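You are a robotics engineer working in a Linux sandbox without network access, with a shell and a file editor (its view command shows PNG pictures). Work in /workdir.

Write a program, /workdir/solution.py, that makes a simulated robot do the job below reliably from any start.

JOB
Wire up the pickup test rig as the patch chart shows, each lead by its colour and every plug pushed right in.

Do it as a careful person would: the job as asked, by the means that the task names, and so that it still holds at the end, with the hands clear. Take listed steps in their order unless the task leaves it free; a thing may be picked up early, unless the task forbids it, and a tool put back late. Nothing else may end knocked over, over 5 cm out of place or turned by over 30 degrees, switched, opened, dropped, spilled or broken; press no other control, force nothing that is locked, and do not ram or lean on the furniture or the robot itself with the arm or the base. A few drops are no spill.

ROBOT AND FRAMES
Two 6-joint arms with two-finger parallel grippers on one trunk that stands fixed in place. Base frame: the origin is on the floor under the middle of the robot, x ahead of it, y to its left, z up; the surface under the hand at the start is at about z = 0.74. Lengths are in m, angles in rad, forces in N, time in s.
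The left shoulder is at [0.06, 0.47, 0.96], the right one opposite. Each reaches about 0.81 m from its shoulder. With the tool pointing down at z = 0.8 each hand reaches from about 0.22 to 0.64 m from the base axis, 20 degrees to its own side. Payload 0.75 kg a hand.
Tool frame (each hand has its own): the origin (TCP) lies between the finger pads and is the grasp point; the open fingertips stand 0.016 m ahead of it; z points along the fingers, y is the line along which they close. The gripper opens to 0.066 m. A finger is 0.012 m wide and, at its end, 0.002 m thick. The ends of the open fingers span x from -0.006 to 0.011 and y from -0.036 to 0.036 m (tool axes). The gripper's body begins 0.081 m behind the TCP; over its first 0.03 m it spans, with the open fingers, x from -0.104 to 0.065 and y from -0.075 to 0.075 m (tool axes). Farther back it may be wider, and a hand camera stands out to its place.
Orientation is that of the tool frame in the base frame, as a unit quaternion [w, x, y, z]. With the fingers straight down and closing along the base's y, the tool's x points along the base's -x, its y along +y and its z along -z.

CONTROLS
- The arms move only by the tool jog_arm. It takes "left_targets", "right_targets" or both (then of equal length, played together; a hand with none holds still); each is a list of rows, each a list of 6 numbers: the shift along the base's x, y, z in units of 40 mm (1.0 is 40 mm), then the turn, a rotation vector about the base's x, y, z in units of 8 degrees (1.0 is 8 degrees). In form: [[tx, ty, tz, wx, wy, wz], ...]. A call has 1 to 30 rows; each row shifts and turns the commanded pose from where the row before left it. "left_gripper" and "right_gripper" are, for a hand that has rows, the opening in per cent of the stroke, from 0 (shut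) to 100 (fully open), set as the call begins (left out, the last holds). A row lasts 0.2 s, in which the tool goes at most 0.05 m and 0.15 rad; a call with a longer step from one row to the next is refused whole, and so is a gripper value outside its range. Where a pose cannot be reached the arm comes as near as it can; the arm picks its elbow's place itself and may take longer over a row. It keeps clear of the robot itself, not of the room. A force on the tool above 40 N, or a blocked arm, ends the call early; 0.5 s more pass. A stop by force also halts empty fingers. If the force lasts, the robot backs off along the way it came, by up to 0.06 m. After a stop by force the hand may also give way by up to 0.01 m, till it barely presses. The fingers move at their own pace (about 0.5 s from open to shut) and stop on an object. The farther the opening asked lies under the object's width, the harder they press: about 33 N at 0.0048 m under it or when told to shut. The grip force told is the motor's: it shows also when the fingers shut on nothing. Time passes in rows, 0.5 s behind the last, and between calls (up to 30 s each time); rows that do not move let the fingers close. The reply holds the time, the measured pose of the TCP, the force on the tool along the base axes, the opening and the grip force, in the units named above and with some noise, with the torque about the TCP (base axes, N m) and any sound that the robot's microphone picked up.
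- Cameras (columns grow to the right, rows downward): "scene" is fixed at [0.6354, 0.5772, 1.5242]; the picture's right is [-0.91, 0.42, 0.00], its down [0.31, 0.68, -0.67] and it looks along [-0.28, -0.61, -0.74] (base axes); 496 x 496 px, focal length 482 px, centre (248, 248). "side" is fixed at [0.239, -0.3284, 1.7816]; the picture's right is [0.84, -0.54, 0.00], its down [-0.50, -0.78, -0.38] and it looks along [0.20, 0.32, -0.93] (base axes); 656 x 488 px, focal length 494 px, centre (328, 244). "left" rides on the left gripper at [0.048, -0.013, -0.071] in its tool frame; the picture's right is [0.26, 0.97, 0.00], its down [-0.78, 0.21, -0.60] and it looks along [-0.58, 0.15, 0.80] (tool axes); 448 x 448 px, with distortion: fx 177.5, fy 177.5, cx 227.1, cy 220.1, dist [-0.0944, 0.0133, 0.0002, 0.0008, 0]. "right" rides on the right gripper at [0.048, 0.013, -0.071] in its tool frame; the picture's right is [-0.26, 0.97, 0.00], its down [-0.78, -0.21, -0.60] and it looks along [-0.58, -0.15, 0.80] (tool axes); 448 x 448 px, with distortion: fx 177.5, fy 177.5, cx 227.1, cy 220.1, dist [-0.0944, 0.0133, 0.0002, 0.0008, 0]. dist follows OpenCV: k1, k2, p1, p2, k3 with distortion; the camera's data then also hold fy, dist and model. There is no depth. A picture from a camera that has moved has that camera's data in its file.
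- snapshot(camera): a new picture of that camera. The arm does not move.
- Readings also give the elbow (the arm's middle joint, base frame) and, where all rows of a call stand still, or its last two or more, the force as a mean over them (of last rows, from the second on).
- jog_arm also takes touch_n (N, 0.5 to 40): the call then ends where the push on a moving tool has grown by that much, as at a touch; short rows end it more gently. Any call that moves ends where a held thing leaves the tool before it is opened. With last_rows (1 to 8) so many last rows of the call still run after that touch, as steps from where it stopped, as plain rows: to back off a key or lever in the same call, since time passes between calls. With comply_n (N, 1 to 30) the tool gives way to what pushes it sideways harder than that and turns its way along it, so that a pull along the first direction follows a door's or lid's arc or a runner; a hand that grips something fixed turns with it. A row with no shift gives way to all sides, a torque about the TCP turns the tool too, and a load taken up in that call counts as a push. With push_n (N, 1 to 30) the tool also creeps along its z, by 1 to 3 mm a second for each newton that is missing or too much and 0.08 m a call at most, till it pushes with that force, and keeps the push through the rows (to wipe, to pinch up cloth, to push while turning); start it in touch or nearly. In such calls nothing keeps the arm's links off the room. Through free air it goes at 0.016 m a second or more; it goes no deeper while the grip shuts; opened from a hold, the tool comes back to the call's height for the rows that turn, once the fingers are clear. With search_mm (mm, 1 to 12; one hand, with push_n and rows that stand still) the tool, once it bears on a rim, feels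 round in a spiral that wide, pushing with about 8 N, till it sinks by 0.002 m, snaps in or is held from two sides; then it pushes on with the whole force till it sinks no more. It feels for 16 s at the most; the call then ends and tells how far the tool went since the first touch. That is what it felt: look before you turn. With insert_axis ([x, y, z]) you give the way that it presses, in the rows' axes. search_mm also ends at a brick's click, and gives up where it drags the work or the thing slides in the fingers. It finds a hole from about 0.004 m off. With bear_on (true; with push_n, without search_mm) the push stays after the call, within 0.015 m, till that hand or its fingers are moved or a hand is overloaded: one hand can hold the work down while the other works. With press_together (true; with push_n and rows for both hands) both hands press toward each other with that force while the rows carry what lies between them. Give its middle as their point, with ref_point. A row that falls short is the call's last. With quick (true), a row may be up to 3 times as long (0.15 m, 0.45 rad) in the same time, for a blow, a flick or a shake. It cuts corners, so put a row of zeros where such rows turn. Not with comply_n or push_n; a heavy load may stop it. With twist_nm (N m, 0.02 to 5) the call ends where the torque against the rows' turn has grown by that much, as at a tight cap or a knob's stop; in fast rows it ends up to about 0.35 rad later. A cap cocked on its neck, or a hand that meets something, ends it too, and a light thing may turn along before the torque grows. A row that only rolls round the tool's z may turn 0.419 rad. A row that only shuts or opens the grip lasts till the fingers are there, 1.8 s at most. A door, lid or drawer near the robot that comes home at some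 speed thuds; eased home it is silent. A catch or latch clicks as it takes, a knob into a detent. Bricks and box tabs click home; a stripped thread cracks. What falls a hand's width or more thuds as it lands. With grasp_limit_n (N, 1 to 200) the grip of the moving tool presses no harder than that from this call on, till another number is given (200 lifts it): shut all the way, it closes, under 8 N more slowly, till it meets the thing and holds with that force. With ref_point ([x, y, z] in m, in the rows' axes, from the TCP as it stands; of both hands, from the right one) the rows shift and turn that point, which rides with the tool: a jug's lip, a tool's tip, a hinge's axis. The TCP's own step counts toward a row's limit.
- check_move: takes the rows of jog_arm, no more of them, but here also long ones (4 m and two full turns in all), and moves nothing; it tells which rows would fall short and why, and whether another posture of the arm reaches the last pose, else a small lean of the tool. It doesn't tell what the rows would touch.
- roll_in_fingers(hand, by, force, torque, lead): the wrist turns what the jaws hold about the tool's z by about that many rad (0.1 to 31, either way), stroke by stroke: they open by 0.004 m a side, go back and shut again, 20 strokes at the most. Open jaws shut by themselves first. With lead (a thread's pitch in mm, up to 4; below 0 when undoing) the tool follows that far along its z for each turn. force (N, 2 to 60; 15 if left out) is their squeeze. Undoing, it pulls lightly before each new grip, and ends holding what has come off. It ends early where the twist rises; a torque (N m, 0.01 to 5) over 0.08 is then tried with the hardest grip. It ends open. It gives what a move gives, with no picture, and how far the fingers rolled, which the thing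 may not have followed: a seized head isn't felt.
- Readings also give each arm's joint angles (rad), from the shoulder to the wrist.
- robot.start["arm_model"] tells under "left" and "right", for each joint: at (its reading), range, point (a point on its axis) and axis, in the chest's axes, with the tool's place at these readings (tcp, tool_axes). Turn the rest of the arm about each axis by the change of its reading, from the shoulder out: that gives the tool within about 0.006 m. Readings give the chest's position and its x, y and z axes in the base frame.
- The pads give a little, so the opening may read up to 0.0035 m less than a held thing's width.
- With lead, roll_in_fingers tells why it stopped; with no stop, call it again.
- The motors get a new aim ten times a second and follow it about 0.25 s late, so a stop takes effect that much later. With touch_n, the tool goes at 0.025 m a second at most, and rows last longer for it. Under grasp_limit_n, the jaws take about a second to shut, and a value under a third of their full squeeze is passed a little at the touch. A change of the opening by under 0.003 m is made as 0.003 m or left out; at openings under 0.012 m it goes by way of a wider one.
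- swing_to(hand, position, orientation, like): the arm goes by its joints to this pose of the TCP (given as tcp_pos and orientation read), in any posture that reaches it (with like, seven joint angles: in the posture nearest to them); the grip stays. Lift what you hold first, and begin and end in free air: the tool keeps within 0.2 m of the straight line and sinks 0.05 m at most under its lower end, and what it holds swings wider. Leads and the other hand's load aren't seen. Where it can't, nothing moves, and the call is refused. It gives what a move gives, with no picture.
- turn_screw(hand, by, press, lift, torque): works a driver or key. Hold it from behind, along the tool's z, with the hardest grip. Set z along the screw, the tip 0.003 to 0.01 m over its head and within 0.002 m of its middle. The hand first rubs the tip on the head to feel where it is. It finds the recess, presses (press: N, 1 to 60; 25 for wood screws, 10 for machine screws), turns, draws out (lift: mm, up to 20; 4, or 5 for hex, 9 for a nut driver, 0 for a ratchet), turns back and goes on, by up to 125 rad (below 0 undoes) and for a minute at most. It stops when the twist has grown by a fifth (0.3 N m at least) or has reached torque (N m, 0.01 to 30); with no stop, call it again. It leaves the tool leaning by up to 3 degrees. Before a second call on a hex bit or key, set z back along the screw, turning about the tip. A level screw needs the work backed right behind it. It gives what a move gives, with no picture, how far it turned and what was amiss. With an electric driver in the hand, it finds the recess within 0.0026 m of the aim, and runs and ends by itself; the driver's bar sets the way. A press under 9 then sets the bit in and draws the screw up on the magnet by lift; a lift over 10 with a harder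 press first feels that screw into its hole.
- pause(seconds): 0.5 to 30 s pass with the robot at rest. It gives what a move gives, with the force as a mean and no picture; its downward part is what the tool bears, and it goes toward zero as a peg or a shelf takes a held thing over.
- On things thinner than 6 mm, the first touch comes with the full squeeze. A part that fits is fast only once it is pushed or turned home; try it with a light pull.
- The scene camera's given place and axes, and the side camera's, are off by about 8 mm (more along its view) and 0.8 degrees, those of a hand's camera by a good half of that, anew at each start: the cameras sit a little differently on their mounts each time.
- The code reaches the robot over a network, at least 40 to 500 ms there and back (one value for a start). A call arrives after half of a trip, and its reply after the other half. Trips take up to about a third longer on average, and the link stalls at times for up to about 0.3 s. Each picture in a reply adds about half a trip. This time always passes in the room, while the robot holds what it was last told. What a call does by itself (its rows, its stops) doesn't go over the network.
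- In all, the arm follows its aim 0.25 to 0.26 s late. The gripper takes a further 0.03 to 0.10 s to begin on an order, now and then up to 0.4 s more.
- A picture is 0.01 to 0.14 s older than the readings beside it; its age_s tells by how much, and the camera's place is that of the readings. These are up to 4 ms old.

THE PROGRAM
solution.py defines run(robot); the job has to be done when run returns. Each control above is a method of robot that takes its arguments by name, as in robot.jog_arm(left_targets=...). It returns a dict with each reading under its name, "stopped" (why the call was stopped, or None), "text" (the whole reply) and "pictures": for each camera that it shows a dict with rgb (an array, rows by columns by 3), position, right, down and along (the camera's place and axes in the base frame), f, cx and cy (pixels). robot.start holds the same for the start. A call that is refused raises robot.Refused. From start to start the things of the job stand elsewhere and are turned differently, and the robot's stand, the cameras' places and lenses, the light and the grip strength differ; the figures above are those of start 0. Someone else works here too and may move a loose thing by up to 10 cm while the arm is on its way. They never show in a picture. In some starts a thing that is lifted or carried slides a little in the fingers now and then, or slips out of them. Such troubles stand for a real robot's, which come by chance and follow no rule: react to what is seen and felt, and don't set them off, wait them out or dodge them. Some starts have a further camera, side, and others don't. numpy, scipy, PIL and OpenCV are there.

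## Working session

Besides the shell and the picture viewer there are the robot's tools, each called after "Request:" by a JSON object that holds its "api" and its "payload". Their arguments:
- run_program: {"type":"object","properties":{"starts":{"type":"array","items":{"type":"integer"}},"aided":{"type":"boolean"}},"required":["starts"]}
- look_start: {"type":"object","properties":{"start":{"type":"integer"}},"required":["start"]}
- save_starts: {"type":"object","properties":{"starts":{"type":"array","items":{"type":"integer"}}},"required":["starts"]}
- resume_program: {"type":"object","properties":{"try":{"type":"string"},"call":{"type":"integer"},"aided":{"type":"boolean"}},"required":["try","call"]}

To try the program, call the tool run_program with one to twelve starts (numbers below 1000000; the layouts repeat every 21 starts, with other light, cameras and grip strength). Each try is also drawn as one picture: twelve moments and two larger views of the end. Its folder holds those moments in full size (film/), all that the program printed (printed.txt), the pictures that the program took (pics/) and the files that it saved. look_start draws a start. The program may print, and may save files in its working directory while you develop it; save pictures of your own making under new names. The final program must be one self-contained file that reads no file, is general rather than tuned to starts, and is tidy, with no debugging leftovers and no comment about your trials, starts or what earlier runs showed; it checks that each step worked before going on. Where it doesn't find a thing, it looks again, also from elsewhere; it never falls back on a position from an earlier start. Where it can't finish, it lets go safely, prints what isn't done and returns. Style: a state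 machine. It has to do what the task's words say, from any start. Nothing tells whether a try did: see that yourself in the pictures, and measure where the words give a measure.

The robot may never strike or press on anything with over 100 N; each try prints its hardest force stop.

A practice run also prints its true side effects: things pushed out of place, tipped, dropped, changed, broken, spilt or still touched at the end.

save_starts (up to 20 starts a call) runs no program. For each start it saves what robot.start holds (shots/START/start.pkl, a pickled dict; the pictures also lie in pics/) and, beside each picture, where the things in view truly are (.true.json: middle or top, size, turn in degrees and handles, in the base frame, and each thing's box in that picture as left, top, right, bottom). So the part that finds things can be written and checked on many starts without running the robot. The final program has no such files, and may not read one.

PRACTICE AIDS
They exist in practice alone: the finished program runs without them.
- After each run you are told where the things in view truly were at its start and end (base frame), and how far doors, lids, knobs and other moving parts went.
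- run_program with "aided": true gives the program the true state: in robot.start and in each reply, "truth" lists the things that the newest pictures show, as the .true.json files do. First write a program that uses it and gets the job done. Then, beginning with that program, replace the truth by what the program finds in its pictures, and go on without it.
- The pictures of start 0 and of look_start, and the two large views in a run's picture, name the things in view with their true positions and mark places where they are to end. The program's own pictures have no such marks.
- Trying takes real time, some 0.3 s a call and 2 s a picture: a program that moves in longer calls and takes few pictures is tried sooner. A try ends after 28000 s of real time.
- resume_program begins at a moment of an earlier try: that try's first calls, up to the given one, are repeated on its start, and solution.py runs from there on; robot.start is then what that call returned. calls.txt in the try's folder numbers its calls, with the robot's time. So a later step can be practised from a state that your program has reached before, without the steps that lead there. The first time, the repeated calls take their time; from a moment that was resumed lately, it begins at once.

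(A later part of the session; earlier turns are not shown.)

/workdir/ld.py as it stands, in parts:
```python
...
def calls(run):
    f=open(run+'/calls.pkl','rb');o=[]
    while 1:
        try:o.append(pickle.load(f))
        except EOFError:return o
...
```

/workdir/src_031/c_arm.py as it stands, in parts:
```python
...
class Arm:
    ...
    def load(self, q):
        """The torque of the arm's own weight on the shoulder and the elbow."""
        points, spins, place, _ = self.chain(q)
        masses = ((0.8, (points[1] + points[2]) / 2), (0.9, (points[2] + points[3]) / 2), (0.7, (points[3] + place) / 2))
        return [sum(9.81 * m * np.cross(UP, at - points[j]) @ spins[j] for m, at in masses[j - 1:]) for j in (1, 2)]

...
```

```bash
cd /workdir; cat src/b_panel.py src/f_chart.py src/dev.py; cat L.sh; cat sm.py
```

```text
# ---------------------------------------------------------------- the rig
# Panel frame: origin in the middle of the rig's top, x to its back, y to its left.

SOCKETS = {
    "SWITCH 1": (-0.034, 0.164), "SWITCH 2": (-0.034, 0.126), "SWITCH 3": (-0.034, 0.088),
    "SWITCH OUT": (-0.034, 0.044), "VOLUME IN": (-0.034, -0.008), "VOLUME OUT": (-0.034, -0.052),
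    "TONE IN": (-0.034, -0.108), "TONE OUT": (-0.034, -0.152),
    "NECK": (0.028, 0.140), "MIDDLE": (0.028, 0.050), "BRIDGE": (0.028, -0.040), "METER": (0.028, -0.140),
}
RING_RADIUS = 0.0091
FRAME_X = (-0.08985, -0.0163)
FRAME_Y = ((0.0221, 0.1838), (-0.0759, 0.0138), (-0.1838, -0.08415))
LABEL_WIDTHS = {"1": 0.007, "2": 0.007, "3": 0.007, "OUT": 0.030, "IN": 0.014,
                "NECK": 0.041, "MIDDLE": 0.049, "BRIDGE": 0.049, "METER": 0.049}
TITLES = (("SWITCH", 0.156, 0.046, 0.008), ("VOLUME", -0.014, 0.045, 0.008), ("TONE", -0.112, 0.044, 0.011))
TRIMMERS = ((-0.076, -0.058), (-0.076, -0.159))
RIG_HALF = np.array([0.095, 0.198])
RIG_HEIGHT = 0.042


def draw_print(step):
    """The panel's white print, as plane_grid lays out 0.3 by 0.48 m about its middle."""
    fine = 0.0002
    image = np.zeros((1500, 2400), np.uint8)

    def pixel(x, y):
        return int(round((0.24 - y) / fine)), int(round((0.15 - x) / fine))

    labels = [(text, -0.0762, y, width, height) for text, y, width, height in TITLES]
    for name, (x, y) in SOCKETS.items():
        cv2.circle(image, pixel(x, y), int(RING_RADIUS / fine), 255, 5)
        text = name.split()[-1]
        labels.append((text, x - 0.0178, y, LABEL_WIDTHS[text], 0.0105))
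    for y0, y1 in FRAME_Y:
        cv2.rectangle(image, pixel(FRAME_X[0], y0), pixel(FRAME_X[1], y1), 255, 4)
    for text, x, y, width, height in labels:
        glyphs = cv2.putText(np.zeros((60, 400), np.uint8), text, (5, 50), 0, 1.6, 255, 6)
        left, top, w, h = cv2.boundingRect(glyphs)
        glyphs = cv2.resize(glyphs[top:top + h, left:left + w], (int(width / fine), int(height / fine)))
        left, top = pixel(x + height / 2, y + width / 2)
        image[top:top + glyphs.shape[0], left:left + glyphs.shape[1]] |= glyphs
    image = cv2.resize(image, None, fx=fine / step, fy=fine / step, interpolation=cv2.INTER_AREA)
    return cv2.GaussianBlur(image.astype(np.float32) / 255, (0, 0), 1.2)


def print_lines():
    """Points on the printed rings and frames, and the direction across the line at each."""
    angles = np.arange(-10, 11) * np.pi / 12
    spokes = np.c_[np.cos(angles), np.sin(angles), 0 * angles]
    lines = [(np.r_[centre, 0] + RING_RADIUS * spoke, spoke) for centre in SOCKETS.values() for spoke in spokes]
    for y0, y1 in FRAME_Y:
        lines += [((x, y, 0), (1, 0, 0)) for x in FRAME_X for y in np.arange(y0 + 0.006, y1 - 0.005, 0.005)]
        lines += [((x, y, 0), (0, 1, 0)) for y in (y0, y1) for x in np.linspace(-0.084, -0.022, 13)]
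    return np.array(lines).transpose(1, 0, 2)


PRINT_FINE, PRINT_COARSE = draw_print(0.001), draw_print(0.002)
PRINT_MARGIN = cv2.dilate((PRINT_FINE > 0.1).astype(np.uint8), np.ones((4, 4), np.uint8))
LINE_POINTS, LINE_NORMALS = print_lines()


def whiteness(rgb):
    return np.log(rgb.astype(np.float32).min(-1) + 20)


def thin_white(rgb, width):
    image = cv2.morphologyEx(whiteness(rgb), cv2.MORPH_TOPHAT, np.ones((width, width), np.uint8))
    return cv2.GaussianBlur(np.minimum(image, 0.7), (0, 0), 1.0)


def search_panel(camera, z):
    """The likeliest places and turns of the rig in a picture, best first."""
    grid = plane_grid(0.2, 0.85, -0.55, 0.4, z, 0.002)
    image = thin_white(camera.sample(grid), 7)
    rows, columns = PRINT_COARSE.shape
    window = np.zeros_like(PRINT_COARSE)
    window[53:123, 24:216] = 1
    guesses = []
    for angle in np.arange(-36, 36.1, 1.5):
        turn = cv2.getRotationMatrix2D((columns / 2, rows / 2), angle, 1)
        mask, template = (cv2.warpAffine(a, turn, (columns, rows)) for a in (window, PRINT_COARSE))
        template = (template - (template * mask).sum() / mask.sum()) * mask
        match = cv2.matchTemplate(image, template, cv2.TM_CCORR) / (template ** 2).sum()
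        i, j = np.unravel_index(match.argmax(), match.shape)
        guesses.append((match[i, j], np.r_[grid[i + rows // 2, j + columns // 2], rad(angle)]))
    return [pose for _, pose in sorted(guesses, key=lambda guess: -guess[0])]


def match_labels(camera, reach):
    """Finds patches of the print within reach millimetres; returns panel points and their pixels."""
    grid = plane_grid(-0.1495, 0.1495, -0.2395, 0.2395, 0, 0.001)
    image = thin_white(camera.sample(grid), 11)
    spots = [(x - 0.006, y) for x, y in SOCKETS.values()]
    spots += [(-0.076, y) for y in (0.16, 0.02, -0.02, -0.07, -0.11, -0.16)]
    points, pixels = [], []
    for x, y in spots:
        i, j = int((0.15 - x) * 1000), int((0.24 - y) * 1000)
        if not camera.sees(grid[i, j], 10):
            continue
        area = image[i - 20 - reach:i + 21 + reach, j - 24 - reach:j + 25 + reach]
        match = cv2.matchTemplate(area, PRINT_FINE[i - 20:i + 21, j - 24:j + 25], cv2.TM_CCOEFF_NORMED)
        a, b = np.unravel_index(match.argmax(), match.shape)
        if match[a, b] > 0.5 and min(a, b) > 0 and max(a, b) < 2 * reach:
            points.append(grid[i, j])
            pixels.append(camera.project(grid[i + a - reach, j + b - reach]))
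    return np.array(points), np.array(pixels)


def match_lines(camera, reach):
    """Finds the printed lines within reach millimetres; returns panel points, pixels and normals."""
    image = cv2.GaussianBlur(whiteness(camera.rgb), (0, 0), 0.6)
    pixels = camera.project(LINE_POINTS)
    along = unit(camera.project(LINE_POINTS + np.cross(LINE_NORMALS, UP) * 1e-4) - pixels)
    across = along[:, ::-1] * [1, -1]
    per_mm = 10 * abs(((camera.project(LINE_POINTS + LINE_NORMALS * 1e-4) - pixels) * across).sum(1))
    steps = np.linspace(-1, 1, 17) * np.maximum(reach * per_mm, 1.2)[:, None]
    flank = np.maximum(1.6, 1.1 * per_mm)[:, None]

    def profile(offsets):
        spots = pixels[:, None] + offsets[..., None] * across[:, None]
        return sum(map_coordinates(image, (spots + k * along[:, None]).T[::-1], order=1).T for k in (-1, 0, 1)) / 3

    middle, left, right = profile(steps), profile(steps - flank), profile(steps + flank)
    ridge = middle - (left + right) / 2
    rows, best = np.arange(len(ridge)), ridge.argmax(1).clip(1, 15)
    a, b, c = (ridge[rows, best + k] for k in (-1, 0, 1))
    good = camera.sees(LINE_POINTS, 6) & (per_mm > 0.35) & (b >= a) & (b >= c)
    good &= (middle - np.maximum(left, right))[rows, best] > 0.05
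    offsets = steps[rows, best] + (steps[:, 1] - steps[:, 0]) * (a - c) / (2 * (a - 2 * b + c) - 1e-9)
    return LINE_POINTS[good], (pixels + offsets[:, None] * across)[good], across[good]


def track_panel(camera, reaches, spread):
    """Corrects a camera given in the panel frame; returns it with the fit's information, or None."""
    change, zero, spread = np.zeros(6), np.zeros(6), np.repeat(spread, 3)
    for reach in reaches:
        points, pixels = match_labels(camera.moved(change), reach)
        if len(points) < 3:
            return None
        scales = np.maximum(reach * np.array([1.5, 1, 1, 0.5, 0.5, 0.25, 0.25, 0.15]), 1)
        change = robust_fit(lambda x: (camera.moved(x).project(points) - pixels).ravel(), change, zero, spread, scales)[0]
    for reach in (4, 3, 2, 1.5):
        points, pixels, across = match_lines(camera.moved(change), reach)
        if len(points) < 45:
            return None
        change, errors, information = robust_fit(lambda x: ((camera.moved(x).project(points) - pixels) * across).sum(1),
                                                 change, zero, spread, [reach / 2, reach / 3, reach / 3])
    if (abs(errors) < 0.5).mean() < 0.85:
        return None
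    return camera.moved(change), information


# ---------------------------------------------------------------- the chart
# It shows the panel a little enlarged on a leaning board, with a dot of the lead's colour on each socket.

CHART_SCALE, CHART_LEAN, CHART_MIDDLE_HEIGHT = 1.036, rad(60), 0.14
CHART_DOTS = CHART_SCALE * np.array([(*place, 0) for place in SOCKETS.values()])


def coloured_dots(view):
    """The colours and the pixels of the round coloured spots in a view."""
    colours, pixels = [], []
    for colour in HUES:
        image = cv2.GaussianBlur(view.colour_map(colour), (0, 0), 1.6)
        peaks = np.argwhere((image == cv2.dilate(image, np.ones((7, 7), np.uint8))) & (image > 0.4))
        colours += [colour] * len(peaks)
        pixels += list(peaks[:, ::-1])
    return colours, np.array(pixels, float).reshape(-1, 2)


def read_wiring(view, table):
    """Each lead's two sockets and the chart's place and axes, or None where the view does not show them all."""
    camera = view.camera
    colours, pixels = coloured_dots(view)
    if len(pixels) < 2 * len(HUES):
        return None
    marks = np.ones(camera.rgb.shape[:2], np.uint8)
    marks[tuple(pixels.astype(int).T[::-1])] = 0
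    nearness = np.exp(-(cv2.distanceTransform(marks, cv2.DIST_L2, 5) / 5) ** 2)
    places = plane_grid(0.55, 0.95, -0.45, 0.35, table + CHART_MIDDLE_HEIGHT, 0.006).reshape(-1, 1, 3)
    guesses = []
    for yaw in rad(np.arange(-40, 41, 4)):
        axes = rot_z(yaw) @ rot_y(-CHART_LEAN)
        scores = camera.sample(places + CHART_DOTS @ axes.T, nearness).sum(1)
        guesses.append((scores.max(), places[scores.argmax(), 0], axes))
    _, place, axes = max(guesses, key=lambda guess: guess[0])

    def offsets(change):
        dots = camera.project(place + change[:3] + CHART_DOTS @ (rot(change[3:]) @ axes).T)
        return dots[:, None] - pixels

    def nearest(change):
        every = offsets(change)
        return every[np.arange(len(every)), norm(every, axis=2).argmin(1)].ravel()

    change = robust_fit(nearest, np.zeros(6), np.zeros(6), [0.02] * 3 + [0.1] * 3, (4, 3, 2, 2, 1.5, 1.5))[0]
    wiring = {}
    for name, distances in zip(SOCKETS, norm(offsets(change), axis=2)):
        wiring.setdefault(colours[distances.argmin()] if distances.min() < 3 else "white", []).append(name)
    if len(wiring) != len(HUES) + 1 or any(len(names) != 2 for names in wiring.values()):
        return None
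    return wiring, place + change[:3], rot(change[3:]) @ axes



# ---- development harness
import pickle as _pk, os as _os, time as _tm
np.set_printoptions(precision=4,suppress=True,linewidth=200)
def say(*a):
    with open('log.txt','a') as f: print(f'[{Rec.n}]',*a,file=f)
class Rec:
    n=0
    def __init__(s,robot): s._r=robot; s.start=robot.start; s.Refused=robot.Refused
    def __getattr__(s,name):
        def f(**k):
            if _tm.time()-_t0>LIMIT: say('REAL TIME LIMIT'); raise SystemExit
            r=getattr(s._r,name)(**k); Rec.n+=1
            with open('calls.pkl','ab') as o: _pk.dump((Rec.n,name,k,{a:b for a,b in r.items() if a!='pictures'}),o)
            return r
        return f
def checkpoint(obj,link,tag=''):
    r=link.robot; link.robot=None
    _os.makedirs('ck',exist_ok=True); _pk.dump(obj,open(f'ck/{Rec.n}.pkl','wb')); link.robot=r; say('checkpoint',tag)
def keep(cam,tag,**extra):
    extra['armname']=cam.arm.name
    _os.makedirs('views',exist_ok=True)
    _pk.dump(dict(picture=cam.picture,place=cam.place,axes=cam.axes,**extra),open(f'views/{Rec.n:04d}_{tag}.pkl','wb'))
    cv2.imwrite(f'views/{Rec.n:04d}_{tag}.png',cam.rgb[...,::-1])
import sys as _sys, types as _ty
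_m=_ty.ModuleType('sol'); _sys.modules['sol']=_m
def _register():
    for k,v in list(globals().items()):
        if isinstance(v,type) and v.__module__==__name__: v.__module__='sol'; setattr(_m,k,v)
def restore(robot,path):
    _register()
    obj=_pk.load(open(path,'rb')); link=obj[0]; link.robot=Rec(robot); Rec.n=int(_os.path.basename(path)[:-4]); return obj
def shot(link,c,tag=''):
    cv2.imwrite(f'views/{Rec.n+1:04d}_{c}{tag}.png',link.call('snapshot',camera=c)['pictures'][c]['rgb'][...,::-1])
def show(job,p):
    return f'<{np.round(job.room.to_panel(p.middle)*1000,1)} yaw {np.degrees(wrap(p.yaw-job.room.yaw)):.0f} dip {np.degrees(p.dip):.1f} s {p.score:.2f}>'
LIMIT=600;DIAGNOSE=True
STOP=lambda job,state:False
def trace(job,state):
    global JOB; JOB=job
    say('==',state.__name__,job.colour,job.socket,job.arm.name,'t',job.link.reading['clock'],'real',round(_tm.time()-_t0),'cpu',round(_tm.process_time()),_tm.strftime('%H:%M:%S'))
    if state.__name__ in ('read_chart','survey','choose','carry','aim','regrip','lay_down','finish','take_up'):
        _register();l=job.link;r=l.robot;l.robot=None;l.reading.pop('pictures',None);v=job.views;job.views=None
        _os.makedirs('ck',exist_ok=True);_pk.dump((l,job,state.__name__),open(f'ck/{Rec.n}.pkl','wb'));l.robot=r;job.views=v
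    if STOP(job,state): raise SystemExit
_t0=_tm.time()
def begin(robot,ck=None):
    _register()
    try:
        if ck:
            l,job,state=restore(robot,'/workdir/runs/'+ck);job.run(getattr(job,state))
        else:
            job=Job(Rec(robot));job.run(job.start)
    except SystemExit: pass
    except Exception:
        import traceback;say(traceback.format_exc())

def DIAG(arm): return ''
def diag(arm):
    cam=arm.look();f=track_panel(JOB.calibration.on_panel(cam),(),(0.002,0.01))
    if not f: return 'lost'
    T=cam.axes@f[0].axes.T;ins=JOB.insertion
    hole=cam.place+T@(np.r_[SOCKETS[JOB.socket],0]-f[0].place)
    return f'dhole {np.round((hole-ins.hole)@ins.frame*1000,1)} drot {np.round(np.degrees(rotvec(T@JOB.room.axes.T))@ins.frame,1)}'
def truth(arm):
    r=arm.link.call('snapshot',camera=arm.name); ins=JOB.insertion
    cv2.imwrite(f'views/{Rec.n:04d}_push.png',r['pictures'][arm.name]['rgb'][...,::-1])
    t=r.get('truth'); t=t if isinstance(t,list) else t.get('things')
    p=min((x for x in t if x['name']==JOB.colour+' plug'),key=lambda x:norm(np.array(x['centre'])-ins.hole),default=None)
    return p and (p['centre'],p['tilt'],p['yaw'],p['foot_top_z'])
L () { echo "### $1"; awk -F'[][]' -v a=$2 -v b=$3 '$2>=a && $2<=b' runs/${R:-030}_start$1/log.txt | grep -v -E "${X:-== |\] push|places|sequels}" | cut -c1-${4:-210} | sed -E 's/ +/ /g'; }
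import re,sys,glob
short=lambda s:s.replace('SWITCH ','S').replace('VOLUME ','V').replace('TONE ','T')
W={'the plug is not where it was':'notthere','found no way to take the plug':'noway','the pin did not find the socket':'nohole','did not find the plug':'notfound','the plug lies badly in the fingers':'badgrip','the fingers missed the plug':'missed','the plug slipped out of the fingers':'slipped'}
for d in sorted(glob.glob(f'runs/{sys.argv[1]}_start*'),key=lambda d:int(d.split('start')[1])):
    if sys.argv[2:] and d.split('start')[1] not in sys.argv[2:]: continue
    o=[];t=''
    for l in open(d+'/log.txt'):
        m=re.match(r'\[(\d+)\] (.*)',l)
        if not m:
            if 'Error' in l:o.append(l.strip())
            continue
        n,x=m.groups()
        if x.startswith('=='): t=re.search(r' t (\S+)',x).group(1)
        if x.startswith('SEATED'): o.append(short(x[7:].split(' att')[0])+';')
        elif x.startswith('STUCK'): o.append('st')
        elif x.startswith('SNAP'): o.append('sn')
        elif x.startswith('standing') and (x.endswith('False') or float(x.split()[1])>=1.2) and o and o[-1]=='sn': o.append('gap'+x.split()[1])
        elif x.startswith('PINERR') and int(x.split()[-1])>2: o.append('x'+x.split()[-1])
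        elif x.startswith('SETBACK'):
            y=x.split(' ',2)[2];o.append(f'{n}!'+W.get(y,'FORCE' if 'force on' in y else 'LEFT' if 'held thing' in y else y[:30]))
        elif x.startswith(('REFLY','RIG MOVED','LOST','REAL')): o.append(n+':'+x.split()[0])
        elif x.startswith('== lay_down'): o.append('lay')
    print('##',d[5:],t,' '.join(o))
```

```bash
cd /workdir; python3 sm.py 031; grep -n "toppled$" runs/031_start*/log.txt | grep SETBACK
```

```text
## 031_start0 1233.2 sn NECK; sn S1; sn S2; st sn MIDDLE; sn S3; st sn BRIDGE; sn VIN; sn SOUT; lay sn METER; sn TOUT; lay sn TIN; st sn VOUT;
## 031_start1 1342.1 sn NECK; sn S1; 185!the plug has turned in the fin lay 187!a pose was out of reach lay sn S2; sn MIDDLE; 282:REFLY sn S3; lay sn BRIDGE; x5 st sn SOUT; sn VIN; lay sn METER; 531!LEFT sn TOUT; lay sn TIN; sn VOUT;
## 031_start2 1380.2 sn NECK; st sn S1; sn gap1.5 st S2; 190!notthere sn MIDDLE; sn S3; sn BRIDGE; sn SOUT; x3 sn VIN; sn METER; sn TOUT; lay 455!notthere lay 481!notthere 496!missed 504!notthere 517!missed 531!missed 543!notthere 575!missed 584!notthere st 633!the plug is not in its socket sn TIN; sn VOUT;
## 031_start3 1374.8 63:REFLY sn NECK; sn S1; st sn gap1.3 S2; 237!the plug has turned in the fin lay 254!missed sn MIDDLE; sn S3; 359!LEFT st sn BRIDGE; st sn SOUT; sn VIN; lay sn METER; sn TOUT; lay st sn VOUT; sn TIN;
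## 031_start5 1338.9 sn NECK; sn S1; x9 168!the plug has toppled sn S2; sn MIDDLE; sn S3; st sn BRIDGE; x3 sn SOUT; st sn VIN; sn METER; 471!LEFT 474!the plug has toppled sn TOUT; lay sn TIN; x3 sn VOUT;
## 031_start8 1127.5 st sn NECK; sn S1; st sn gap1.5 S2; sn MIDDLE; sn S3; x3 sn BRIDGE; st sn SOUT; st sn VIN; sn METER; sn TOUT; sn TIN; sn VOUT;
## 031_start10 1742.2 x3 st sn NECK; x5 st sn S1; 186!missed sn gap1.3 S2; 259!LEFT 262!the plug has toppled 282!notfound 300!notfound 316!notfound 332!notfound x3 sn S3; st sn BRIDGE; sn SOUT; 490!LEFT 493!the plug has toppled sn VIN; 555!the plug has turned in the fin lay sn METER; x7 st 672!the plug is not in its socket x3 st sn TOUT; lay 767:REFLY sn TIN; 815!LEFT 818!the plug has toppled sn VOUT; 855!noway 871:RIG 875!notfound sn MIDDLE;
## 031_start16 1294.8 x3 sn NECK; st sn S1; st st sn S2; sn MIDDLE; x5 sn S3; x5 sn BRIDGE; 346!noway lay sn VIN; sn SOUT; sn METER; st sn TOUT; lay 553:REFLY sn TIN; sn VOUT;
## 031_start17 1522.7 88!LEFT 91!the plug has toppled st sn S1; st sn NECK; 204!noway 210!noway x5 sn gap2.0 S2; x4 sn MIDDLE; sn S3; st sn BRIDGE; lay sn SOUT; st sn VIN; sn METER; 559!LEFT st sn TOUT; lay 636:RIG sn VOUT; 665:RIG st sn TIN;
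## 031_start18 1468.5 x3 sn NECK; sn S1; 151!LEFT 154!the plug has toppled 223!nohole lay st sn gap1.7 S2; 299!notthere lay 344!LEFT sn MIDDLE; sn S3; x3 st sn BRIDGE; x3 sn SOUT; sn VIN; 543:REFLY 548:REFLY sn METER; sn TOUT; lay sn TIN; st sn VOUT;
## 031_start19 1782.5 x5 sn NECK; sn S1; sn gap2.3 st st S2; sn MIDDLE; lay sn S3; st sn BRIDGE; 345:REFLY 350:REFLY st sn SOUT; st sn VIN; st sn METER; 497:RIG 525!LEFT 528!the plug has toppled sn TOUT; lay 607!LEFT sn TIN; 681!nohole lay st st sn VOUT;
## 031_start20 1789.8 sn NECK; sn S1; st sn S2; sn MIDDLE; sn S3; x3 st sn BRIDGE; 310:REFLY 328!LEFT 331!the plug has toppled 350:REFLY 355:REFLY 406!nohole lay lay sn VIN; 481!missed 493!notthere 510!missed 528!missed 552!notfound st sn METER; sn TOUT; lay sn TIN; sn VOUT; lay x6 sn SOUT;
runs/031_start10/log.txt:217:[262] SETBACK white the plug has toppled
runs/031_start10/log.txt:429:[493] SETBACK green the plug has toppled
runs/031_start10/log.txt:735:[818] SETBACK yellow the plug has toppled
runs/031_start17/log.txt:49:[91] SETBACK red the plug has toppled
runs/031_start18/log.txt:122:[154] SETBACK white the plug has toppled
runs/031_start19/log.txt:503:[528] SETBACK purple the plug has toppled
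runs/031_start20/log.txt:305:[331] SETBACK green the plug has toppled
runs/031_start5/log.txt:128:[168] SETBACK white the plug has toppled
runs/031_start5/log.txt:452:[474] SETBACK purple the plug has toppled
```

```bash
cd /workdir; . L.sh; export R=031 X='places|sequels'; L 10 240 268 200; L 10 478 497; L 17 78 95; L 18 140 160
```

```text
### 10
[242] width 0.0103 24.0 passes 1 miss [0.3 1.3 0.4]
[243] inhand 0.65 [1.1 1.7 0. ] 0.0103
[243] == take_up white MIDDLE left t 478.7 real 731 cpu 15 14:20:34
[244] == carry white MIDDLE left t 480.3 real 734 cpu 15 14:20:37
[244] way 1.15 yaw -7 [ 0.93 0.98 0.94 -0.88 0.76 1.3 ]
[245] == aim white MIDDLE left t 484.5 real 743 cpu 15 14:20:46
[246] hole [-1.4 1.6 0.4]
[246] cords {}
[246] inhand 0.0 [ 0.4 0.1 -0. ] 0.0103
[247] == feel white MIDDLE left t 484.5 real 746 cpu 16 14:20:48
[250] peck [0. 0. 0.] 2 miss [ 0.5 -0.7 1.1] at [-0. -0.8 -0.9] toppled 0.0
[251] push 4 0 0.2 0 at [-0.8 -0.3 -2.3] rot [ 0.4 -0.2 0.5] [ 6. -5. 5.] False 
[252] push 5 1 0.5 0 at [-1. 0.3 -4.2] rot [-0.6 0.2 0.3] [-6. 8. 6.] False 
[253] push 7 1 0.9 1 at [-1.8 0.3 -7.1] rot [-0.3 0.2 0.2] [-5. 7. 7.] False 
[253] PINERR left [-0.9 -0.3 0. ] drift -1.9 learnt [-0.4 -0. 0. ] pecks 1
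[253] == push white MIDDLE left t 497.0 real 769 cpu 16 14:21:12
[254] push 9 1 1.3 0 at [-1.8 0.4 -7.5] rot [-0.5 -0.1 0.5] [-3. 2. 10.] False 
[255] push 17 1 2.8 0 at [-2.1 1.4 -7.9] rot [-1.1 0.6 0.6] [-1. -1. 15.] False 
[256] push 19 3 3.4 2 at [-2.9 1.1 -8.3] rot [-0.7 0.7 1. ] [-6. 2. 19.] False 
[257] push 20 3 3.9 3 at [-3. 1.3 -8.8] rot [-0.7 0.3 1. ] [-4. -2. 18.] False 
[258] push 22 3 4.4 4 at [-3.5 1.3 -9.5] rot [-0.4 0.2 0.8] [-5. -1. 20.] False 
[259] SETBACK white stopped in row 20 (left hand): the held thing left the tool; the commanded pose is now the measured one
[259] == recover white MIDDLE left t 524.6 real 835 cpu 16 14:22:18
[259] == rock white MIDDLE left t 524.6 real 835 cpu 16 14:22:18
[262] PLAY 8.2 18.6
[262] SETBACK white the plug has toppled
[262] == recover white MIDDLE left t 528.2 real 841 cpu 16 14:22:23
[264] == choose white MIDDLE left t 531.6 real 845 cpu 16 14:22:27
[264] == find white MIDDLE left t 531.6 real 845 cpu 16 14:22:28
[266] guesses []
[268] guesses []
### 10
[478] == feel green VOLUME IN right t 903.1 real 1473 cpu 32 14:32:56
[481] peck [0. 0. 0.] 2 miss [ 0.8 0.6 -0.7] at [-0.2 -0.9 -1.5] toppled 0.0
[482] push 4 0 0.2 0 at [-1. -1. -2.3] rot [ 0.1 -0.6 -0.1] [ 0. -1. 4.] False 
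[483] push 5 1 0.4 0 at [-3.3 -0.7 -3.9] rot [0.3 0.4 0.1] [ 7. 10. -2.] False 
[484] push 7 1 1.2 1 at [-3.1 -1.5 -4.3] rot [ 0.5 0.3 -0.1] [3. 9. 0.] False 
[485] push 8 1 1.6 1.5 at [-2.2 -1.7 -6.8] rot [ 0. 0.4 -0.4] [ 5. 11. -1.] False 
[485] PINERR right [-1.4 -1.3 0. ] drift -2.1 learnt [ 0.4 -0.2 -0. ] pecks 1
[485] == push green VOLUME IN right t 918.2 real 1508 cpu 32 14:33:31
[486] push 9 1 1.5 0 at [-2.6 -1.9 -6.8] rot [ 0.3 -0.1 -0.4] [ 7. 14. -0.] False 
[487] push 17 1 3.0 0 at [-2.7 -2.4 -7. ] rot [ 1.3 0.6 -1. ] [ 9. 17. 5.] False 
[488] push 19 3 3.4 2 at [-4.1 -2.1 -7.9] rot [ 0.7 0.2 -0.6] [ 8. 18. 6.] False 
[489] push 20 3 4.0 3 at [-4.1 -2. -8.9] rot [ 0.3 0.3 -0.8] [ 6. 18. 7.] False 
[490] SETBACK green stopped in row 24 (right hand): the held thing left the tool; the commanded pose is now the measured one
[490] == recover green VOLUME IN right t 940.9 real 1570 cpu 32 14:34:33
[490] == rock green VOLUME IN right t 940.9 real 1570 cpu 32 14:34:33
[493] PLAY 10.2 16.6
[493] SETBACK green the plug has toppled
[493] == recover green VOLUME IN right t 944.7 real 1578 cpu 32 14:34:41
[495] == choose green VOLUME IN right t 948.3 real 1586 cpu 32 14:34:49
[495] == find green VOLUME IN right t 948.3 real 1586 cpu 32 14:34:49
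[497] guesses ['<[-26.1 -7.4 6. ] yaw 179 dip -0.0 s 0.85>', '<[58.7 9. 6. ] yaw -162 dip 0.0 s 0.71>', '<[15.7 -2.2 6. ] yaw 14 dip -0.0 s 0.66>', '<[62.9 95.9 6. ] yaw -6 dip 0.0 s 0.63>', '<[44.2 98.
### 17
[80] peck [0. 0. 0.] 2 miss [-0.3 0.3 -0.4] at [ 1.2 0.4 -1.4] toppled 0.0
[81] push 4 0 0.2 0 at [ 1.5 0.7 -2.6] rot [-0.4 -0. 0.3] [-2. 2. 5.] False 
[82] push 5 1 0.2 0 at [-0.3 1.3 -4.9] rot [-0.4 0.7 0.2] [-7. 7. 8.] False 
[83] push 7 1 0.8 1 at [ 0.5 1. -8.2] rot [-0.5 0.1 0.1] [-6. 6. 8.] False 
[83] PINERR left [0.8 0.7 0. ] drift -0.7 learnt [0.6 0. 0. ] pecks 1
[83] == push red SWITCH 1 left t 172.4 real 194 cpu 8 14:11:38
[84] push 9 1 0.8 0 at [ 0.4 1. -8.4] rot [-0.4 0.1 0.2] [-3. 4. 10.] False 
[85] push 17 1 1.8 0 at [-0. 1.8 -8.8] rot [-1. 0.6 0.7] [-5. 2. 17.] False 
[86] push 19 3 2.6 2 at [-0.3 1.8 -9.5] rot [-0.9 0.1 0.7] [-1. -3. 19.] False 
[87] push 20 3 3.4 3 at [ -0.2 1.6 -10.7] rot [-0.3 0.2 0.5] [-3. -3. 20.] False 
[88] SETBACK red stopped in row 20 (left hand): the held thing left the tool; the commanded pose is now the measured one
[88] == recover red SWITCH 1 left t 194.8 real 238 cpu 8 14:12:22
[88] == rock red SWITCH 1 left t 194.8 real 238 cpu 8 14:12:22
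[91] PLAY 10.0 23.8
[91] SETBACK red the plug has toppled
[91] == recover red SWITCH 1 left t 198.7 real 243 cpu 8 14:12:27
[93] == choose red SWITCH 1 left t 202.1 real 247 cpu 8 14:12:31
[93] == find red SWITCH 1 left t 202.1 real 247 cpu 8 14:12:31
[95] guesses ['<[-127.4 121.2 -36. ] yaw -128 dip 0.0 s 0.92>', '<[-26.3 164.1 6. ] yaw 177 dip -0.0 s 0.86>', '<[ 12.9 184.7 6. ] yaw -75 dip -0.0 s 0.65>', '<[-72.9 191.4 6. ] yaw 54 dip -0.0 s 0.62>'
### 18
[140] peck [0. 0. 0.] 3 miss [0.2 0. 0.9] at [-0. -0.7 -0. ] toppled 0.0
[141] push 4 0 0.2 0 at [-0.4 -0.8 -0.2] rot [ 0.2 -0.6 0.3] [-1. -3. 8.] False 
[143] peck [-1.7 0. 0. ] 4 miss [ 0.1 -0.3 1.2] at [-1.5 0. -1.7] toppled 0.0
[144] push 4 0 0.2 0 at [-1.8 -0.1 -3.5] rot [-0.4 -0.4 0.1] [ 2. -6. 5.] False 
[145] push 5 1 0.3 0 at [-2.8 0.8 -6.5] rot [-0.3 0.4 -0.1] [-2. 4. 5.] False 
[145] PINERR right [-2.2 0.4 0. ] drift -1.6 learnt [0.6 0. 0.1] pecks 2
[145] == push white SWITCH 2 right t 280.0 real 414 cpu 10 14:14:25
[146] push 9 1 0.8 0 at [-3.2 0.7 -6.9] rot [-0.5 -0.1 0.2] [-4. 4. 12.] False 
[147] push 17 1 2.0 0 at [-3.5 1. -7.2] rot [-0.9 0.5 0.5] [-5. 1. 20.] False 
[148] push 19 3 2.9 2 at [-4. 1.2 -8.3] rot [-1. 0.4 0.7] [-5. -1. 20.] False 
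[149] push 20 3 3.8 3 at [-4. 1.2 -9.7] rot [-0.2 0.3 0.3] [-5. -1. 19.] False 
[150] push 22 3 4.2 4 at [ -5.1 1.3 -12. ] rot [-0.2 0.4 0.5] [-7. -2. 22.] False 
[151] SETBACK white stopped in row 20 (right hand): the held thing left the tool; the commanded pose is now the measured one
[151] == recover white SWITCH 2 right t 307.6 real 482 cpu 11 14:15:33
[151] == rock white SWITCH 2 right t 307.6 real 482 cpu 11 14:15:33
[154] PLAY 7.3 19.1
[154] SETBACK white the plug has toppled
[154] == recover white SWITCH 2 right t 311.3 real 487 cpu 11 14:15:39
[156] == choose white SWITCH 2 right t 314.7 real 494 cpu 11 14:15:45
[156] == find white SWITCH 2 right t 314.7 real 494 cpu 11 14:15:45
[158] guesses ['<[-113.7 123.1 -36. ] yaw -157 dip -0.0 s 0.79>']
[160] plugs ['<[-112.1 121.5 -20.8] yaw -162 dip 49.3 s 0.86>'] ['<[-111.5 121.1 -21.2] yaw -161 dip 47.0 s 0.86>']
[160] == plan white SWITCH 2 right t 323.1 real 504 cpu 11 14:15:55
[160] plan 35 3.03 <[-111.5 121.1 -21.2] yaw -161 dip 47.0 s 0.86> right tilt 37 z [ 0.1648 0.0541 -0.9848] rest None
[160] == measure white SWITCH 2 right t 323.1 real 505 cpu 12 14:15:56
```

```bash
cd /workdir; ls runs/031_start17/ck | sort -n | head -12; . L.sh; R=031 X='places' L 17 62 80; R=031 X='places|sequels' L 5 150 170;  R=031 X='places|sequels' L 20 312 333
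```

```text
35.pkl
37.pkl
46.pkl
70.pkl
71.pkl
75.pkl
93.pkl
106.pkl
107.pkl
111.pkl
134.pkl
148.pkl
### 17
[64] measure <[-164.4 130.4 -36.9] yaw -122 dip -0.6 s 0.95> <[-164.5 130.5 -36.7] yaw -121 dip 0.3 s 0.95> shift [ 1.8 -0.2 0.7] base [np.float64(0.74)]
[64] == pick red SWITCH 1 left t 138.8 real 140 cpu 7 14:10:44
[69] width 0.0106 33.0 passes 2 miss [5.1 1.7 4.8]
[70] inhand 0.82 [ 3.4 -0.5 0. ] 0.0106
[70] == take_up red SWITCH 1 left t 147.4 real 149 cpu 7 14:10:53
[71] == carry red SWITCH 1 left t 149.0 real 151 cpu 7 14:10:55
[71] way 0.04 yaw -7 [ 0.95 0.86 1.16 -0.95 0.7 1.41]
[71] == drape red SWITCH 1 left t 149.0 real 151 cpu 7 14:10:55
[71] landing [-160. 94. -42.]
[75] == aim red SWITCH 1 left t 159.7 real 170 cpu 8 14:11:14
[76] hole [-0. 0.7 -0.1]
[76] cords {}
[76] inhand 0.93 [ 0.6 0.1 -0. ] 0.0106
[77] == feel red SWITCH 1 left t 159.7 real 172 cpu 8 14:11:16
[80] peck [0. 0. 0.] 2 miss [-0.3 0.3 -0.4] at [ 1.2 0.4 -1.4] toppled 0.0
### 5
[150] push 4 0 0.2 0 at [-0.9 1.9 0. ] rot [-0. -0.3 -0.4] [-3. 2. 8.] False 
[152] peck [-0.6 -1.5 0. ] 9 miss [-0.1 0.5 -1.2] at [-0.4 -1.3 0.2] toppled -0.2
[153] push 4 0 0.2 0 at [-0.7 -1.4 0. ] rot [ 0. -0.4 -0.3] [ 3. -6. 7.] False 
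[155] peck [ 5.1 -0. 0. ] 10 miss [-0.5 -0.4 -0.3] at [4.4 0.5 0.2] toppled -0.2
[156] push 4 0 0.2 0 at [ 3.1 0.4 -0.7] rot [ 0.3 -0.1 -0.5] [-5. 5. 9.] False 
[157] push 5 1 0.6 0 at [ 2.3 1.1 -0.4] rot [-0.4 0.1 -0.5] [-7. 8. 7.] False 
[160] peck [-5.1 0. 0. ] 12 miss [0.6 0.6 0.1] at [-5.2 0.8 -1.1] toppled -3.7
[161] push 4 0 0.2 0 at [-5.6 0.9 -2.1] rot [ 0.2 -0.4 -0.2] [ 5. -8. 8.] False 
[162] push 5 1 0.4 0 at [-10.5 1.6 -5.2] rot [-0.4 0.7 -0.6] [-8. 8. 6.] False 
[162] PINERR right [-7.8 1.2 0. ] drift -5.6 learnt [ 0.6 -0. -0. ] pecks 9
[162] == push white SWITCH 2 right t 348.8 real 504 cpu 10 14:16:21
[163] push 9 1 1.5 0 at [-13.9 1.3 -8.8] rot [-0.3 0.6 -0.6] [-9. 5. 10.] False 
[164] push 17 1 3.4 0 at [-10.2 13.5 -19.7] rot [0.3 1.2 1.1] [-9. 5. 15.] False 
[165] == rock white SWITCH 2 right t 356.1 real 523 cpu 10 14:16:40
[168] PLAY 10.7 17.1
[168] SETBACK white the plug has toppled
[168] == recover white SWITCH 2 right t 360.5 real 535 cpu 10 14:16:52
[170] == choose white SWITCH 2 right t 364.4 real 544 cpu 10 14:17:01
[170] == find white SWITCH 2 right t 364.4 real 544 cpu 11 14:17:01
### 20
[314] == aim green SWITCH OUT right t 709.6 real 1105 cpu 21 14:26:51
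[315] hole [-1.3 -0.9 -0.4]
[315] cords {}
[315] inhand 0.92 [ 0.9 -0.9 0. ] 0.0109
[316] == feel green SWITCH OUT right t 709.6 real 1109 cpu 21 14:26:55
[319] peck [0. 0. 0.] 2 miss [-0.1 0. -0.9] at [ 0.4 0.5 -1.3] toppled 0.0
[320] push 4 0 0.2 0 at [ 0.4 0.2 -1.5] rot [ 0.3 -0.2 -0.2] [-1. -2. 6.] False 
[321] push 5 1 0.3 0 at [-0.8 0.2 -3.3] rot [0.2 0. 0.2] [13. 11. -2.] False 
[322] push 7 1 0.7 1 at [-1.5 0.2 -6.1] rot [ 0.3 0.3 -0.4] [ 8. 10. -1.] False 
[322] PINERR right [-0.6 0.3 0. ] drift -2.0 learnt [ 0.6 -0. 0.1] pecks 1
[322] == push green SWITCH OUT right t 723.6 real 1140 cpu 21 14:27:26
[323] push 9 1 1.0 0 at [-1.6 0. -7. ] rot [ 0.5 0.1 -0.3] [11. 13. 2.] False 
[324] push 17 1 2.4 0 at [-1.4 -0.7 -7.4] rot [ 1.2 0.2 -0.7] [15. 16. 6.] False 
[325] push 19 3 2.9 2 at [-2. -0.3 -8. ] rot [ 0.6 0.7 -0.7] [ 9. 15. 9.] False 
[326] push 20 3 3.6 3 at [-2.2 -0.5 -9. ] rot [ 0.5 0.4 -0.5] [11. 17. 8.] False 
[327] push 22 3 4.1 4 at [ -4.7 -0.6 -13.4] rot [-0.1 0.5 -0.6] [ 6. 15. 10.] False 
[328] SETBACK green stopped in row 24 (right hand): the held thing left the tool; the commanded pose is now the measured one
[328] == recover green SWITCH OUT right t 752.9 real 1202 cpu 21 14:28:28
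[328] == rock green SWITCH OUT right t 752.9 real 1202 cpu 21 14:28:28
[331] PLAY 9.1 18.8
[331] SETBACK green the plug has toppled
[331] == recover green SWITCH OUT right t 757.1 real 1210 cpu 21 14:28:36
[333] == choose green SWITCH OUT right t 760.8 real 1215 cpu 21 14:28:41
[333] == find green SWITCH OUT right t 760.8 real 1215 cpu 21 14:28:41
```

```bash
cd /workdir; ls runs/031_start17/views | sed -n 1,25p; cat e.py; cat mont.py
```

```text
0037_None_chart.pkl
0037_None_chart.png
0039_None_survey.pkl
0039_None_survey.png
0041_None_survey.pkl
0041_None_survey.png
0044_None_survey.pkl
0044_None_survey.png
0046_None_survey.pkl
0046_None_survey.png
0048_red_wide.pkl
0048_red_wide.png
0051_red_wide.pkl
0051_red_wide.png
0054_red_wide.pkl
0054_red_wide.png
0057_red_wide.pkl
0057_red_wide.png
0059_red_wide.pkl
0059_red_wide.png
0062_red_side.pkl
0062_red_side.png
0064_red_before.pkl
0064_red_before.png
0070_red_shut.pkl
LIMIT=3900
def run(robot): begin(robot)
import sys, cv2, numpy as np
def mont(files, out, cols=2, scale=1.0, size=None):
    import os; files=[f for f in files if not isinstance(f,str) or os.path.exists(f)]
    ims=[cv2.imread(f) if isinstance(f,str) else f for f in files]
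    ims=[cv2.resize(i,None,fx=scale,fy=scale,interpolation=cv2.INTER_CUBIC if scale>1 else cv2.INTER_AREA) for i in ims]
    h=max(i.shape[0] for i in ims); w=max(i.shape[1] for i in ims)
    rows=(len(ims)+cols-1)//cols
    M=np.zeros((rows*h,cols*w,3),np.uint8)
    for k,i in enumerate(ims):
        M[(k//cols)*h:(k//cols)*h+i.shape[0],(k%cols)*w:(k%cols)*w+i.shape[1]]=i
        if isinstance(files[k],str):
            cv2.putText(M,'/'.join(files[k].split('/')[-3:]).replace('/pics','').replace('.png',''),((k%cols)*w+3,(k//cols)*h+12),0,0.42,(0,255,255),1)
    cv2.imwrite(out,M)
if __name__=='__main__':
    mont(sys.argv[4:],sys.argv[1],int(sys.argv[2]),float(sys.argv[3]))
```

```bash
cd /workdir; ls runs/031_start17/views | grep png | sed -n 13,24p | tr '\n' ' '; ls runs/031_start10/views | grep png | awk -F_ '$1>=243 && $1<=300' | tr '\n' ' '; python3 mont.py /tmp/m.png 3 1.0 runs/031_start17/views/0095_red_wide.png runs/031_start10/views/0266_white_wide.png runs/031_start10/views/0497_green_wide.png runs/031_start18/views/0158_white_wide.png runs/031_start20/views/033[45]_green_wide.png runs/031_start19/views/053[12]_purple_wide.png
```

```text
0070_red_shut.png 0076_red_hover.png 0077_scene_hover.png 0095_red_wide.png 0097_red_close.png 0099_red_side.png 0101_red_before.png 0106_red_shut.png 0112_red_hover.png 0113_scene_hover.png 0133_red_standing.png 0134_scene.png 0243_white_shut.png 0246_white_hover.png 0247_scene_hover.png 0266_white_wide.png 0268_white_wide.png 0270_white_wide.png 0272_white_close.png 0274_white_wide.png 0276_white_wide.png 0278_white_wide.png 0280_white_close.png 0282_white_wide.png 0286_white_wide.png 0288_white_close.png 0290_white_wide.png 0292_white_wide.png 0294_white_wide.png 0296_white_wide.png 0298_white_wide.png 0300_white_wide.png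 
```

View /tmp/m.png

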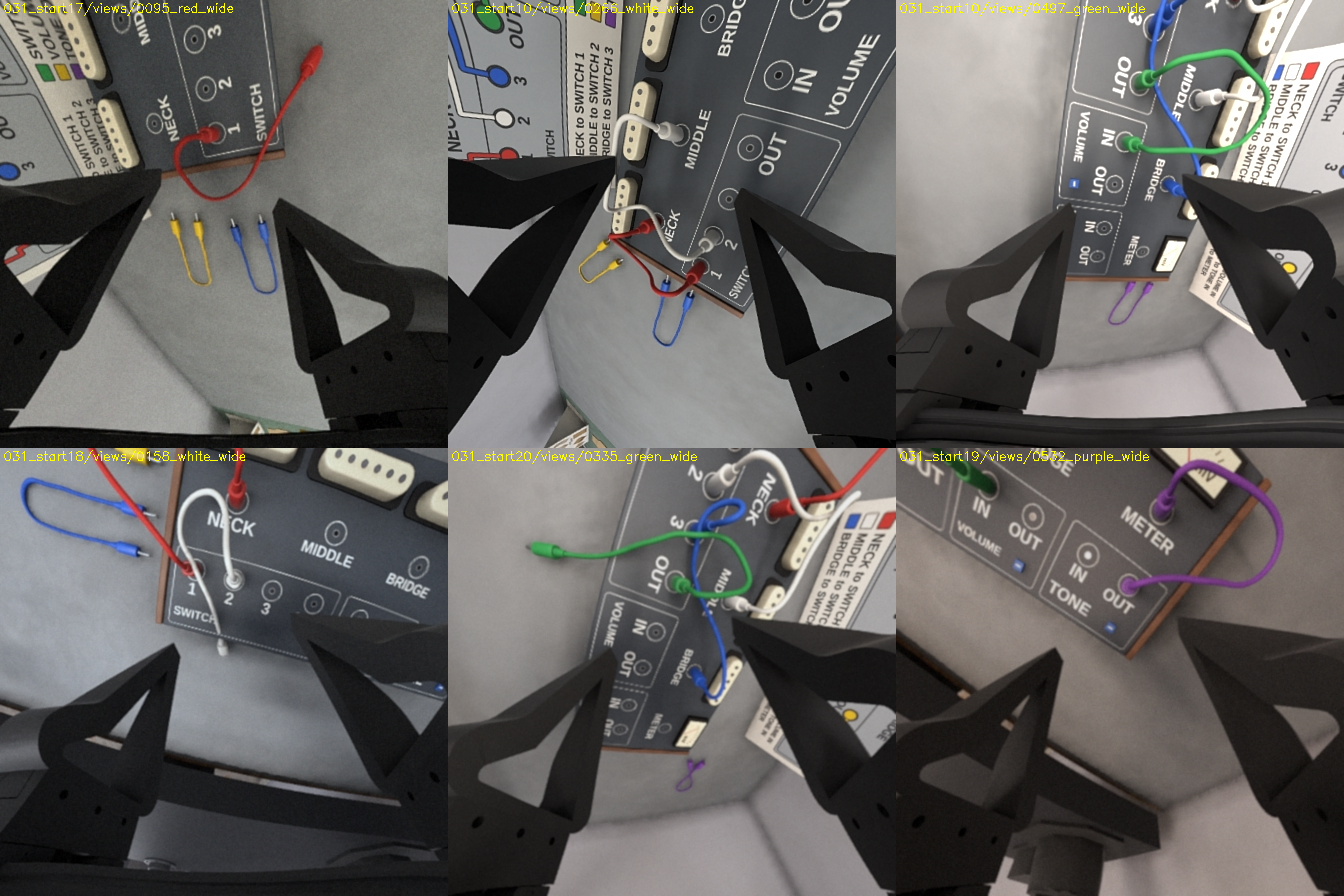

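```bash
cd /workdir; cat > t40.py <<'E'
import pickle,glob,re,numpy as np
for d in sorted(glob.glob('runs/031_start*')):
    C={};f=open(d+'/calls.pkl','rb')
    try:
        while True:
            n,name,k,r=pickle.load(f);C[n]=(name,k,r)
    except EOFError: pass
    arm=None
    for l in open(d+'/log.txt'):
        m=re.match(r'\[(\d+)\] == rock .* (left|right) t',l)
        if m: arm=m.group(2)
        m=re.match(r'\[(\d+)\] PLAY (\S+) (\S+)',l)
        if m:
            n=int(m.group(1))
            print(d[9:],n,'play',m.group(2),'depth',m.group(3),[C[j][2][arm+'_gripper_width'] for j in range(n-5,n+1)], 'LEFT' if any('held thing' in str(C[j][2]['stopped']) for j in range(n-4,n+1)) else '')
E
python3 t40.py; . L.sh; R=031 L 17 93 135 170
```

```text
start0 181 play 0.8 depth 9.0 [0.0102, 0.0102, 0.0102, 0.0102, 0.0099, 0.0099] 
start0 265 play 1.2 depth 11.1 [0.0102, 0.0102, 0.0102, 0.0102, 0.0102, 0.0102] 
start0 524 play 0.3 depth 10.8 [0.0111, 0.0111, 0.0111, 0.0111, 0.0111, 0.0111] 
start1 413 play 1.1 depth 15.2 [0.0106, 0.0106, 0.0106, 0.011, 0.011, 0.0106] 
start10 88 play 0.1 depth 11.4 [0.0109, 0.0111, 0.0109, 0.0109, 0.0109, 0.0109] 
start10 157 play 0.2 depth 10.4 [0.0103, 0.0103, 0.0103, 0.0103, 0.0103, 0.0103] 
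start10 262 play 8.2 depth 18.6 [0.0105, 0.0105, 0.0, 0.0, 0.0, 0.0] LEFT
start10 414 play 0.8 depth 13.3 [0.0103, 0.0103, 0.0103, 0.0103, 0.0103, 0.0103] 
start10 493 play 10.2 depth 16.6 [0.0109, 0.0109, 0.0, 0.0, 0.0, 0.0] LEFT
start10 662 play 1.8 depth 14.3 [0.0103, 0.0103, 0.0103, 0.0103, 0.0103, 0.0103] 
start10 713 play 0.5 depth 9.4 [0.0103, 0.0103, 0.0103, 0.0103, 0.0103, 0.0103] 
start10 818 play 10.9 depth 20.8 [0.0105, 0.0105, 0.0, 0.0, 0.0, 0.0] LEFT
start16 123 play 0.2 depth 11.2 [0.011, 0.011, 0.0107, 0.0107, 0.0107, 0.0107] 
start16 174 play 0.2 depth 12.0 [0.0107, 0.0107, 0.0107, 0.0107, 0.0107, 0.0107] 
start16 497 play 0.5 depth 11.1 [0.011, 0.011, 0.011, 0.011, 0.0107, 0.0107] 
start17 91 play 10.0 depth 23.8 [0.0106, 0.0106, 0.0, 0.0, 0.0, 0.0] LEFT
start17 130 play -0.2 depth 11.3 [0.0109, 0.0109, 0.0108, 0.0108, 0.0108, 0.0108] 
start17 183 play -0.1 depth 11.6 [0.0108, 0.0109, 0.0108, 0.0108, 0.0108, 0.0108] 
start17 398 play 0.4 depth 10.1 [0.0102, 0.0102, 0.0101, 0.0101, 0.0101, 0.0101] 
start17 496 play 0.5 depth 9.7 [0.0102, 0.0102, 0.0102, 0.0102, 0.0101, 0.0101] 
start17 592 play 0.6 depth 13.1 [0.0101, 0.0101, 0.0099, 0.0099, 0.0099, 0.0099] 
start17 698 play 0.8 depth 8.4 [0.0101, 0.0102, 0.0101, 0.0101, 0.0101, 0.0101] 
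start18 154 play 7.3 depth 19.1 [0.0109, 0.0109, 0.0, 0.0, 0.0, 0.0] LEFT
start18 269 play -0.1 depth 10.8 [0.0102, 0.0102, 0.0102, 0.0102, 0.0102, 0.0102] 
start18 425 play 0.4 depth 7.5 [0.0109, 0.0109, 0.0109, 0.0109, 0.0109, 0.0109] 
start18 688 play 0.7 depth 12.6 [0.0102, 0.0102, 0.0102, 0.0102, 0.0102, 0.0102] 
start19 307 play 0.5 depth 8.6 [0.0102, 0.0102, 0.0102, 0.0102, 0.0102, 0.0102] 
start19 372 play 0.8 depth 13.7 [0.0108, 0.0108, 0.0108, 0.0108, 0.0108, 0.0108] 
start19 427 play 0.3 depth 10.2 [0.0108, 0.0108, 0.0108, 0.0108, 0.0108, 0.0108] 
start19 478 play 0.7 depth 15.1 [0.0108, 0.0108, 0.0108, 0.0108, 0.0108, 0.0108] 
start19 528 play 7.2 depth 20.3 [0.0108, 0.0108, 0.0, 0.0, 0.0, 0.0] LEFT
start19 717 play 0.6 depth 10.5 [0.0108, 0.0108, 0.0108, 0.0108, 0.0108, 0.0108] 
start2 115 play 0.5 depth 12.8 [0.0101, 0.0101, 0.0101, 0.0101, 0.0101, 0.0101] 
start2 623 play 0.8 depth 9.8 [0.0106, 0.0108, 0.0108, 0.0108, 0.0108, 0.0108] 
start20 145 play 0.1 depth 19.3 [0.0109, 0.0109, 0.0109, 0.0109, 0.0109, 0.0109] 
start20 277 play 0.5 depth 12.7 [0.0109, 0.0109, 0.0109, 0.0109, 0.0109, 0.0109] 
start20 331 play 9.1 depth 18.8 [0.0109, 0.0109, 0.0, 0.0, 0.0, 0.0] LEFT
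start20 586 play 0.7 depth 16.1 [0.0109, 0.0109, 0.0109, 0.0109, 0.0109, 0.0109] 
start3 152 play -0.1 depth 19.3 [0.0106, 0.0106, 0.0106, 0.0106, 0.0106, 0.0106] 
start3 362 play 4.1 depth 17.7 [0.0103, 0.0099, 0.0, 0.0, 0.0, 0.0] LEFT
start3 416 play 0.6 depth 16.3 [0.0106, 0.0106, 0.0106, 0.0106, 0.0106, 0.0106] 
start3 610 play 0.5 depth 13.6 [0.011, 0.0106, 0.0106, 0.0106, 0.0106, 0.0106] 
start5 168 play 10.7 depth 17.1 [0.0099, 0.0, 0.0, 0.0, 0.0, 0.0] 
start5 300 play 0.9 depth 11.2 [0.0102, 0.0102, 0.0102, 0.0102, 0.0102, 0.0102] 
start5 394 play 0.5 depth 10.3 [0.0109, 0.0109, 0.0109, 0.0109, 0.0109, 0.0109] 
start5 474 play 8.9 depth 18.0 [0.0106, 0.0106, 0.0, 0.0, 0.0, 0.0] LEFT
start8 84 play 0.5 depth 13.5 [0.011, 0.0107, 0.0107, 0.0107, 0.0107, 0.0107] 
start8 168 play 0.7 depth 15.1 [0.0107, 0.0107, 0.0107, 0.0107, 0.0107, 0.0107] 
start8 334 play 1.2 depth 12.8 [0.0107, 0.0107, 0.0107, 0.0107, 0.0107, 0.0107] 
start8 392 play 0.6 depth 10.4 [0.0101, 0.0101, 0.0101, 0.0101, 0.0101, 0.0101] 
### 17
[95] guesses ['<[-127.4 121.2 -36. ] yaw -128 dip 0.0 s 0.92>', '<[-26.3 164.1 6. ] yaw 177 dip -0.0 s 0.86>', '<[ 12.9 184.7 6. ] yaw -75 dip -0.0 s 0.65>', '<[-72
[97] plugs ['<[-126. 122.9 -25. ] yaw -128 dip 37.5 s 0.95>'] ['<[-126.1 123. -25.1] yaw -128 dip 37.8 s 0.95>']
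[97] plan 73 3.13 <[-126.1 123. -25.1] yaw -128 dip 37.8 s 0.95> left tilt 42 z [ 0.202 -0.3408 -0.9182] rest None
[101] measure <[-125.8 122. -26.2] yaw -130 dip 36.0 s 0.95> <[-125.6 122.1 -26.4] yaw -127 dip 38.1 s 0.95> shift [ 1.2 -0.4 1.2] base [np.float64(0.38)]
[105] width 0.0111 32.9 passes 1 miss [-0. 0.2 0.1]
[106] inhand 0.91 [ 0.3 -0.1 0. ] 0.0111
[107] way 0.11 yaw -7 [ 0.94 0.89 1.13 -0.95 0.7 1.41]
[107] landing [-160. 84. -42.]
[112] hole [0.1 0.6 0.2]
[112] cords {}
[112] inhand 0.86 [ 0.1 0.5 -0. ] 0.0111
[116] peck [0. 0. 0.] 2 miss [-0.7 0.5 0.4] at [ 0.4 0.1 -2.1] toppled 0.0
[120] PINERR left [-0.4 0.2 0. ] drift -1.5 learnt [ 0.4 -0.2 0. ] pecks 1
[130] PLAY -0.2 11.3
[130] STUCK SWITCH 1 attempt 2
[133] standing 4.2
```

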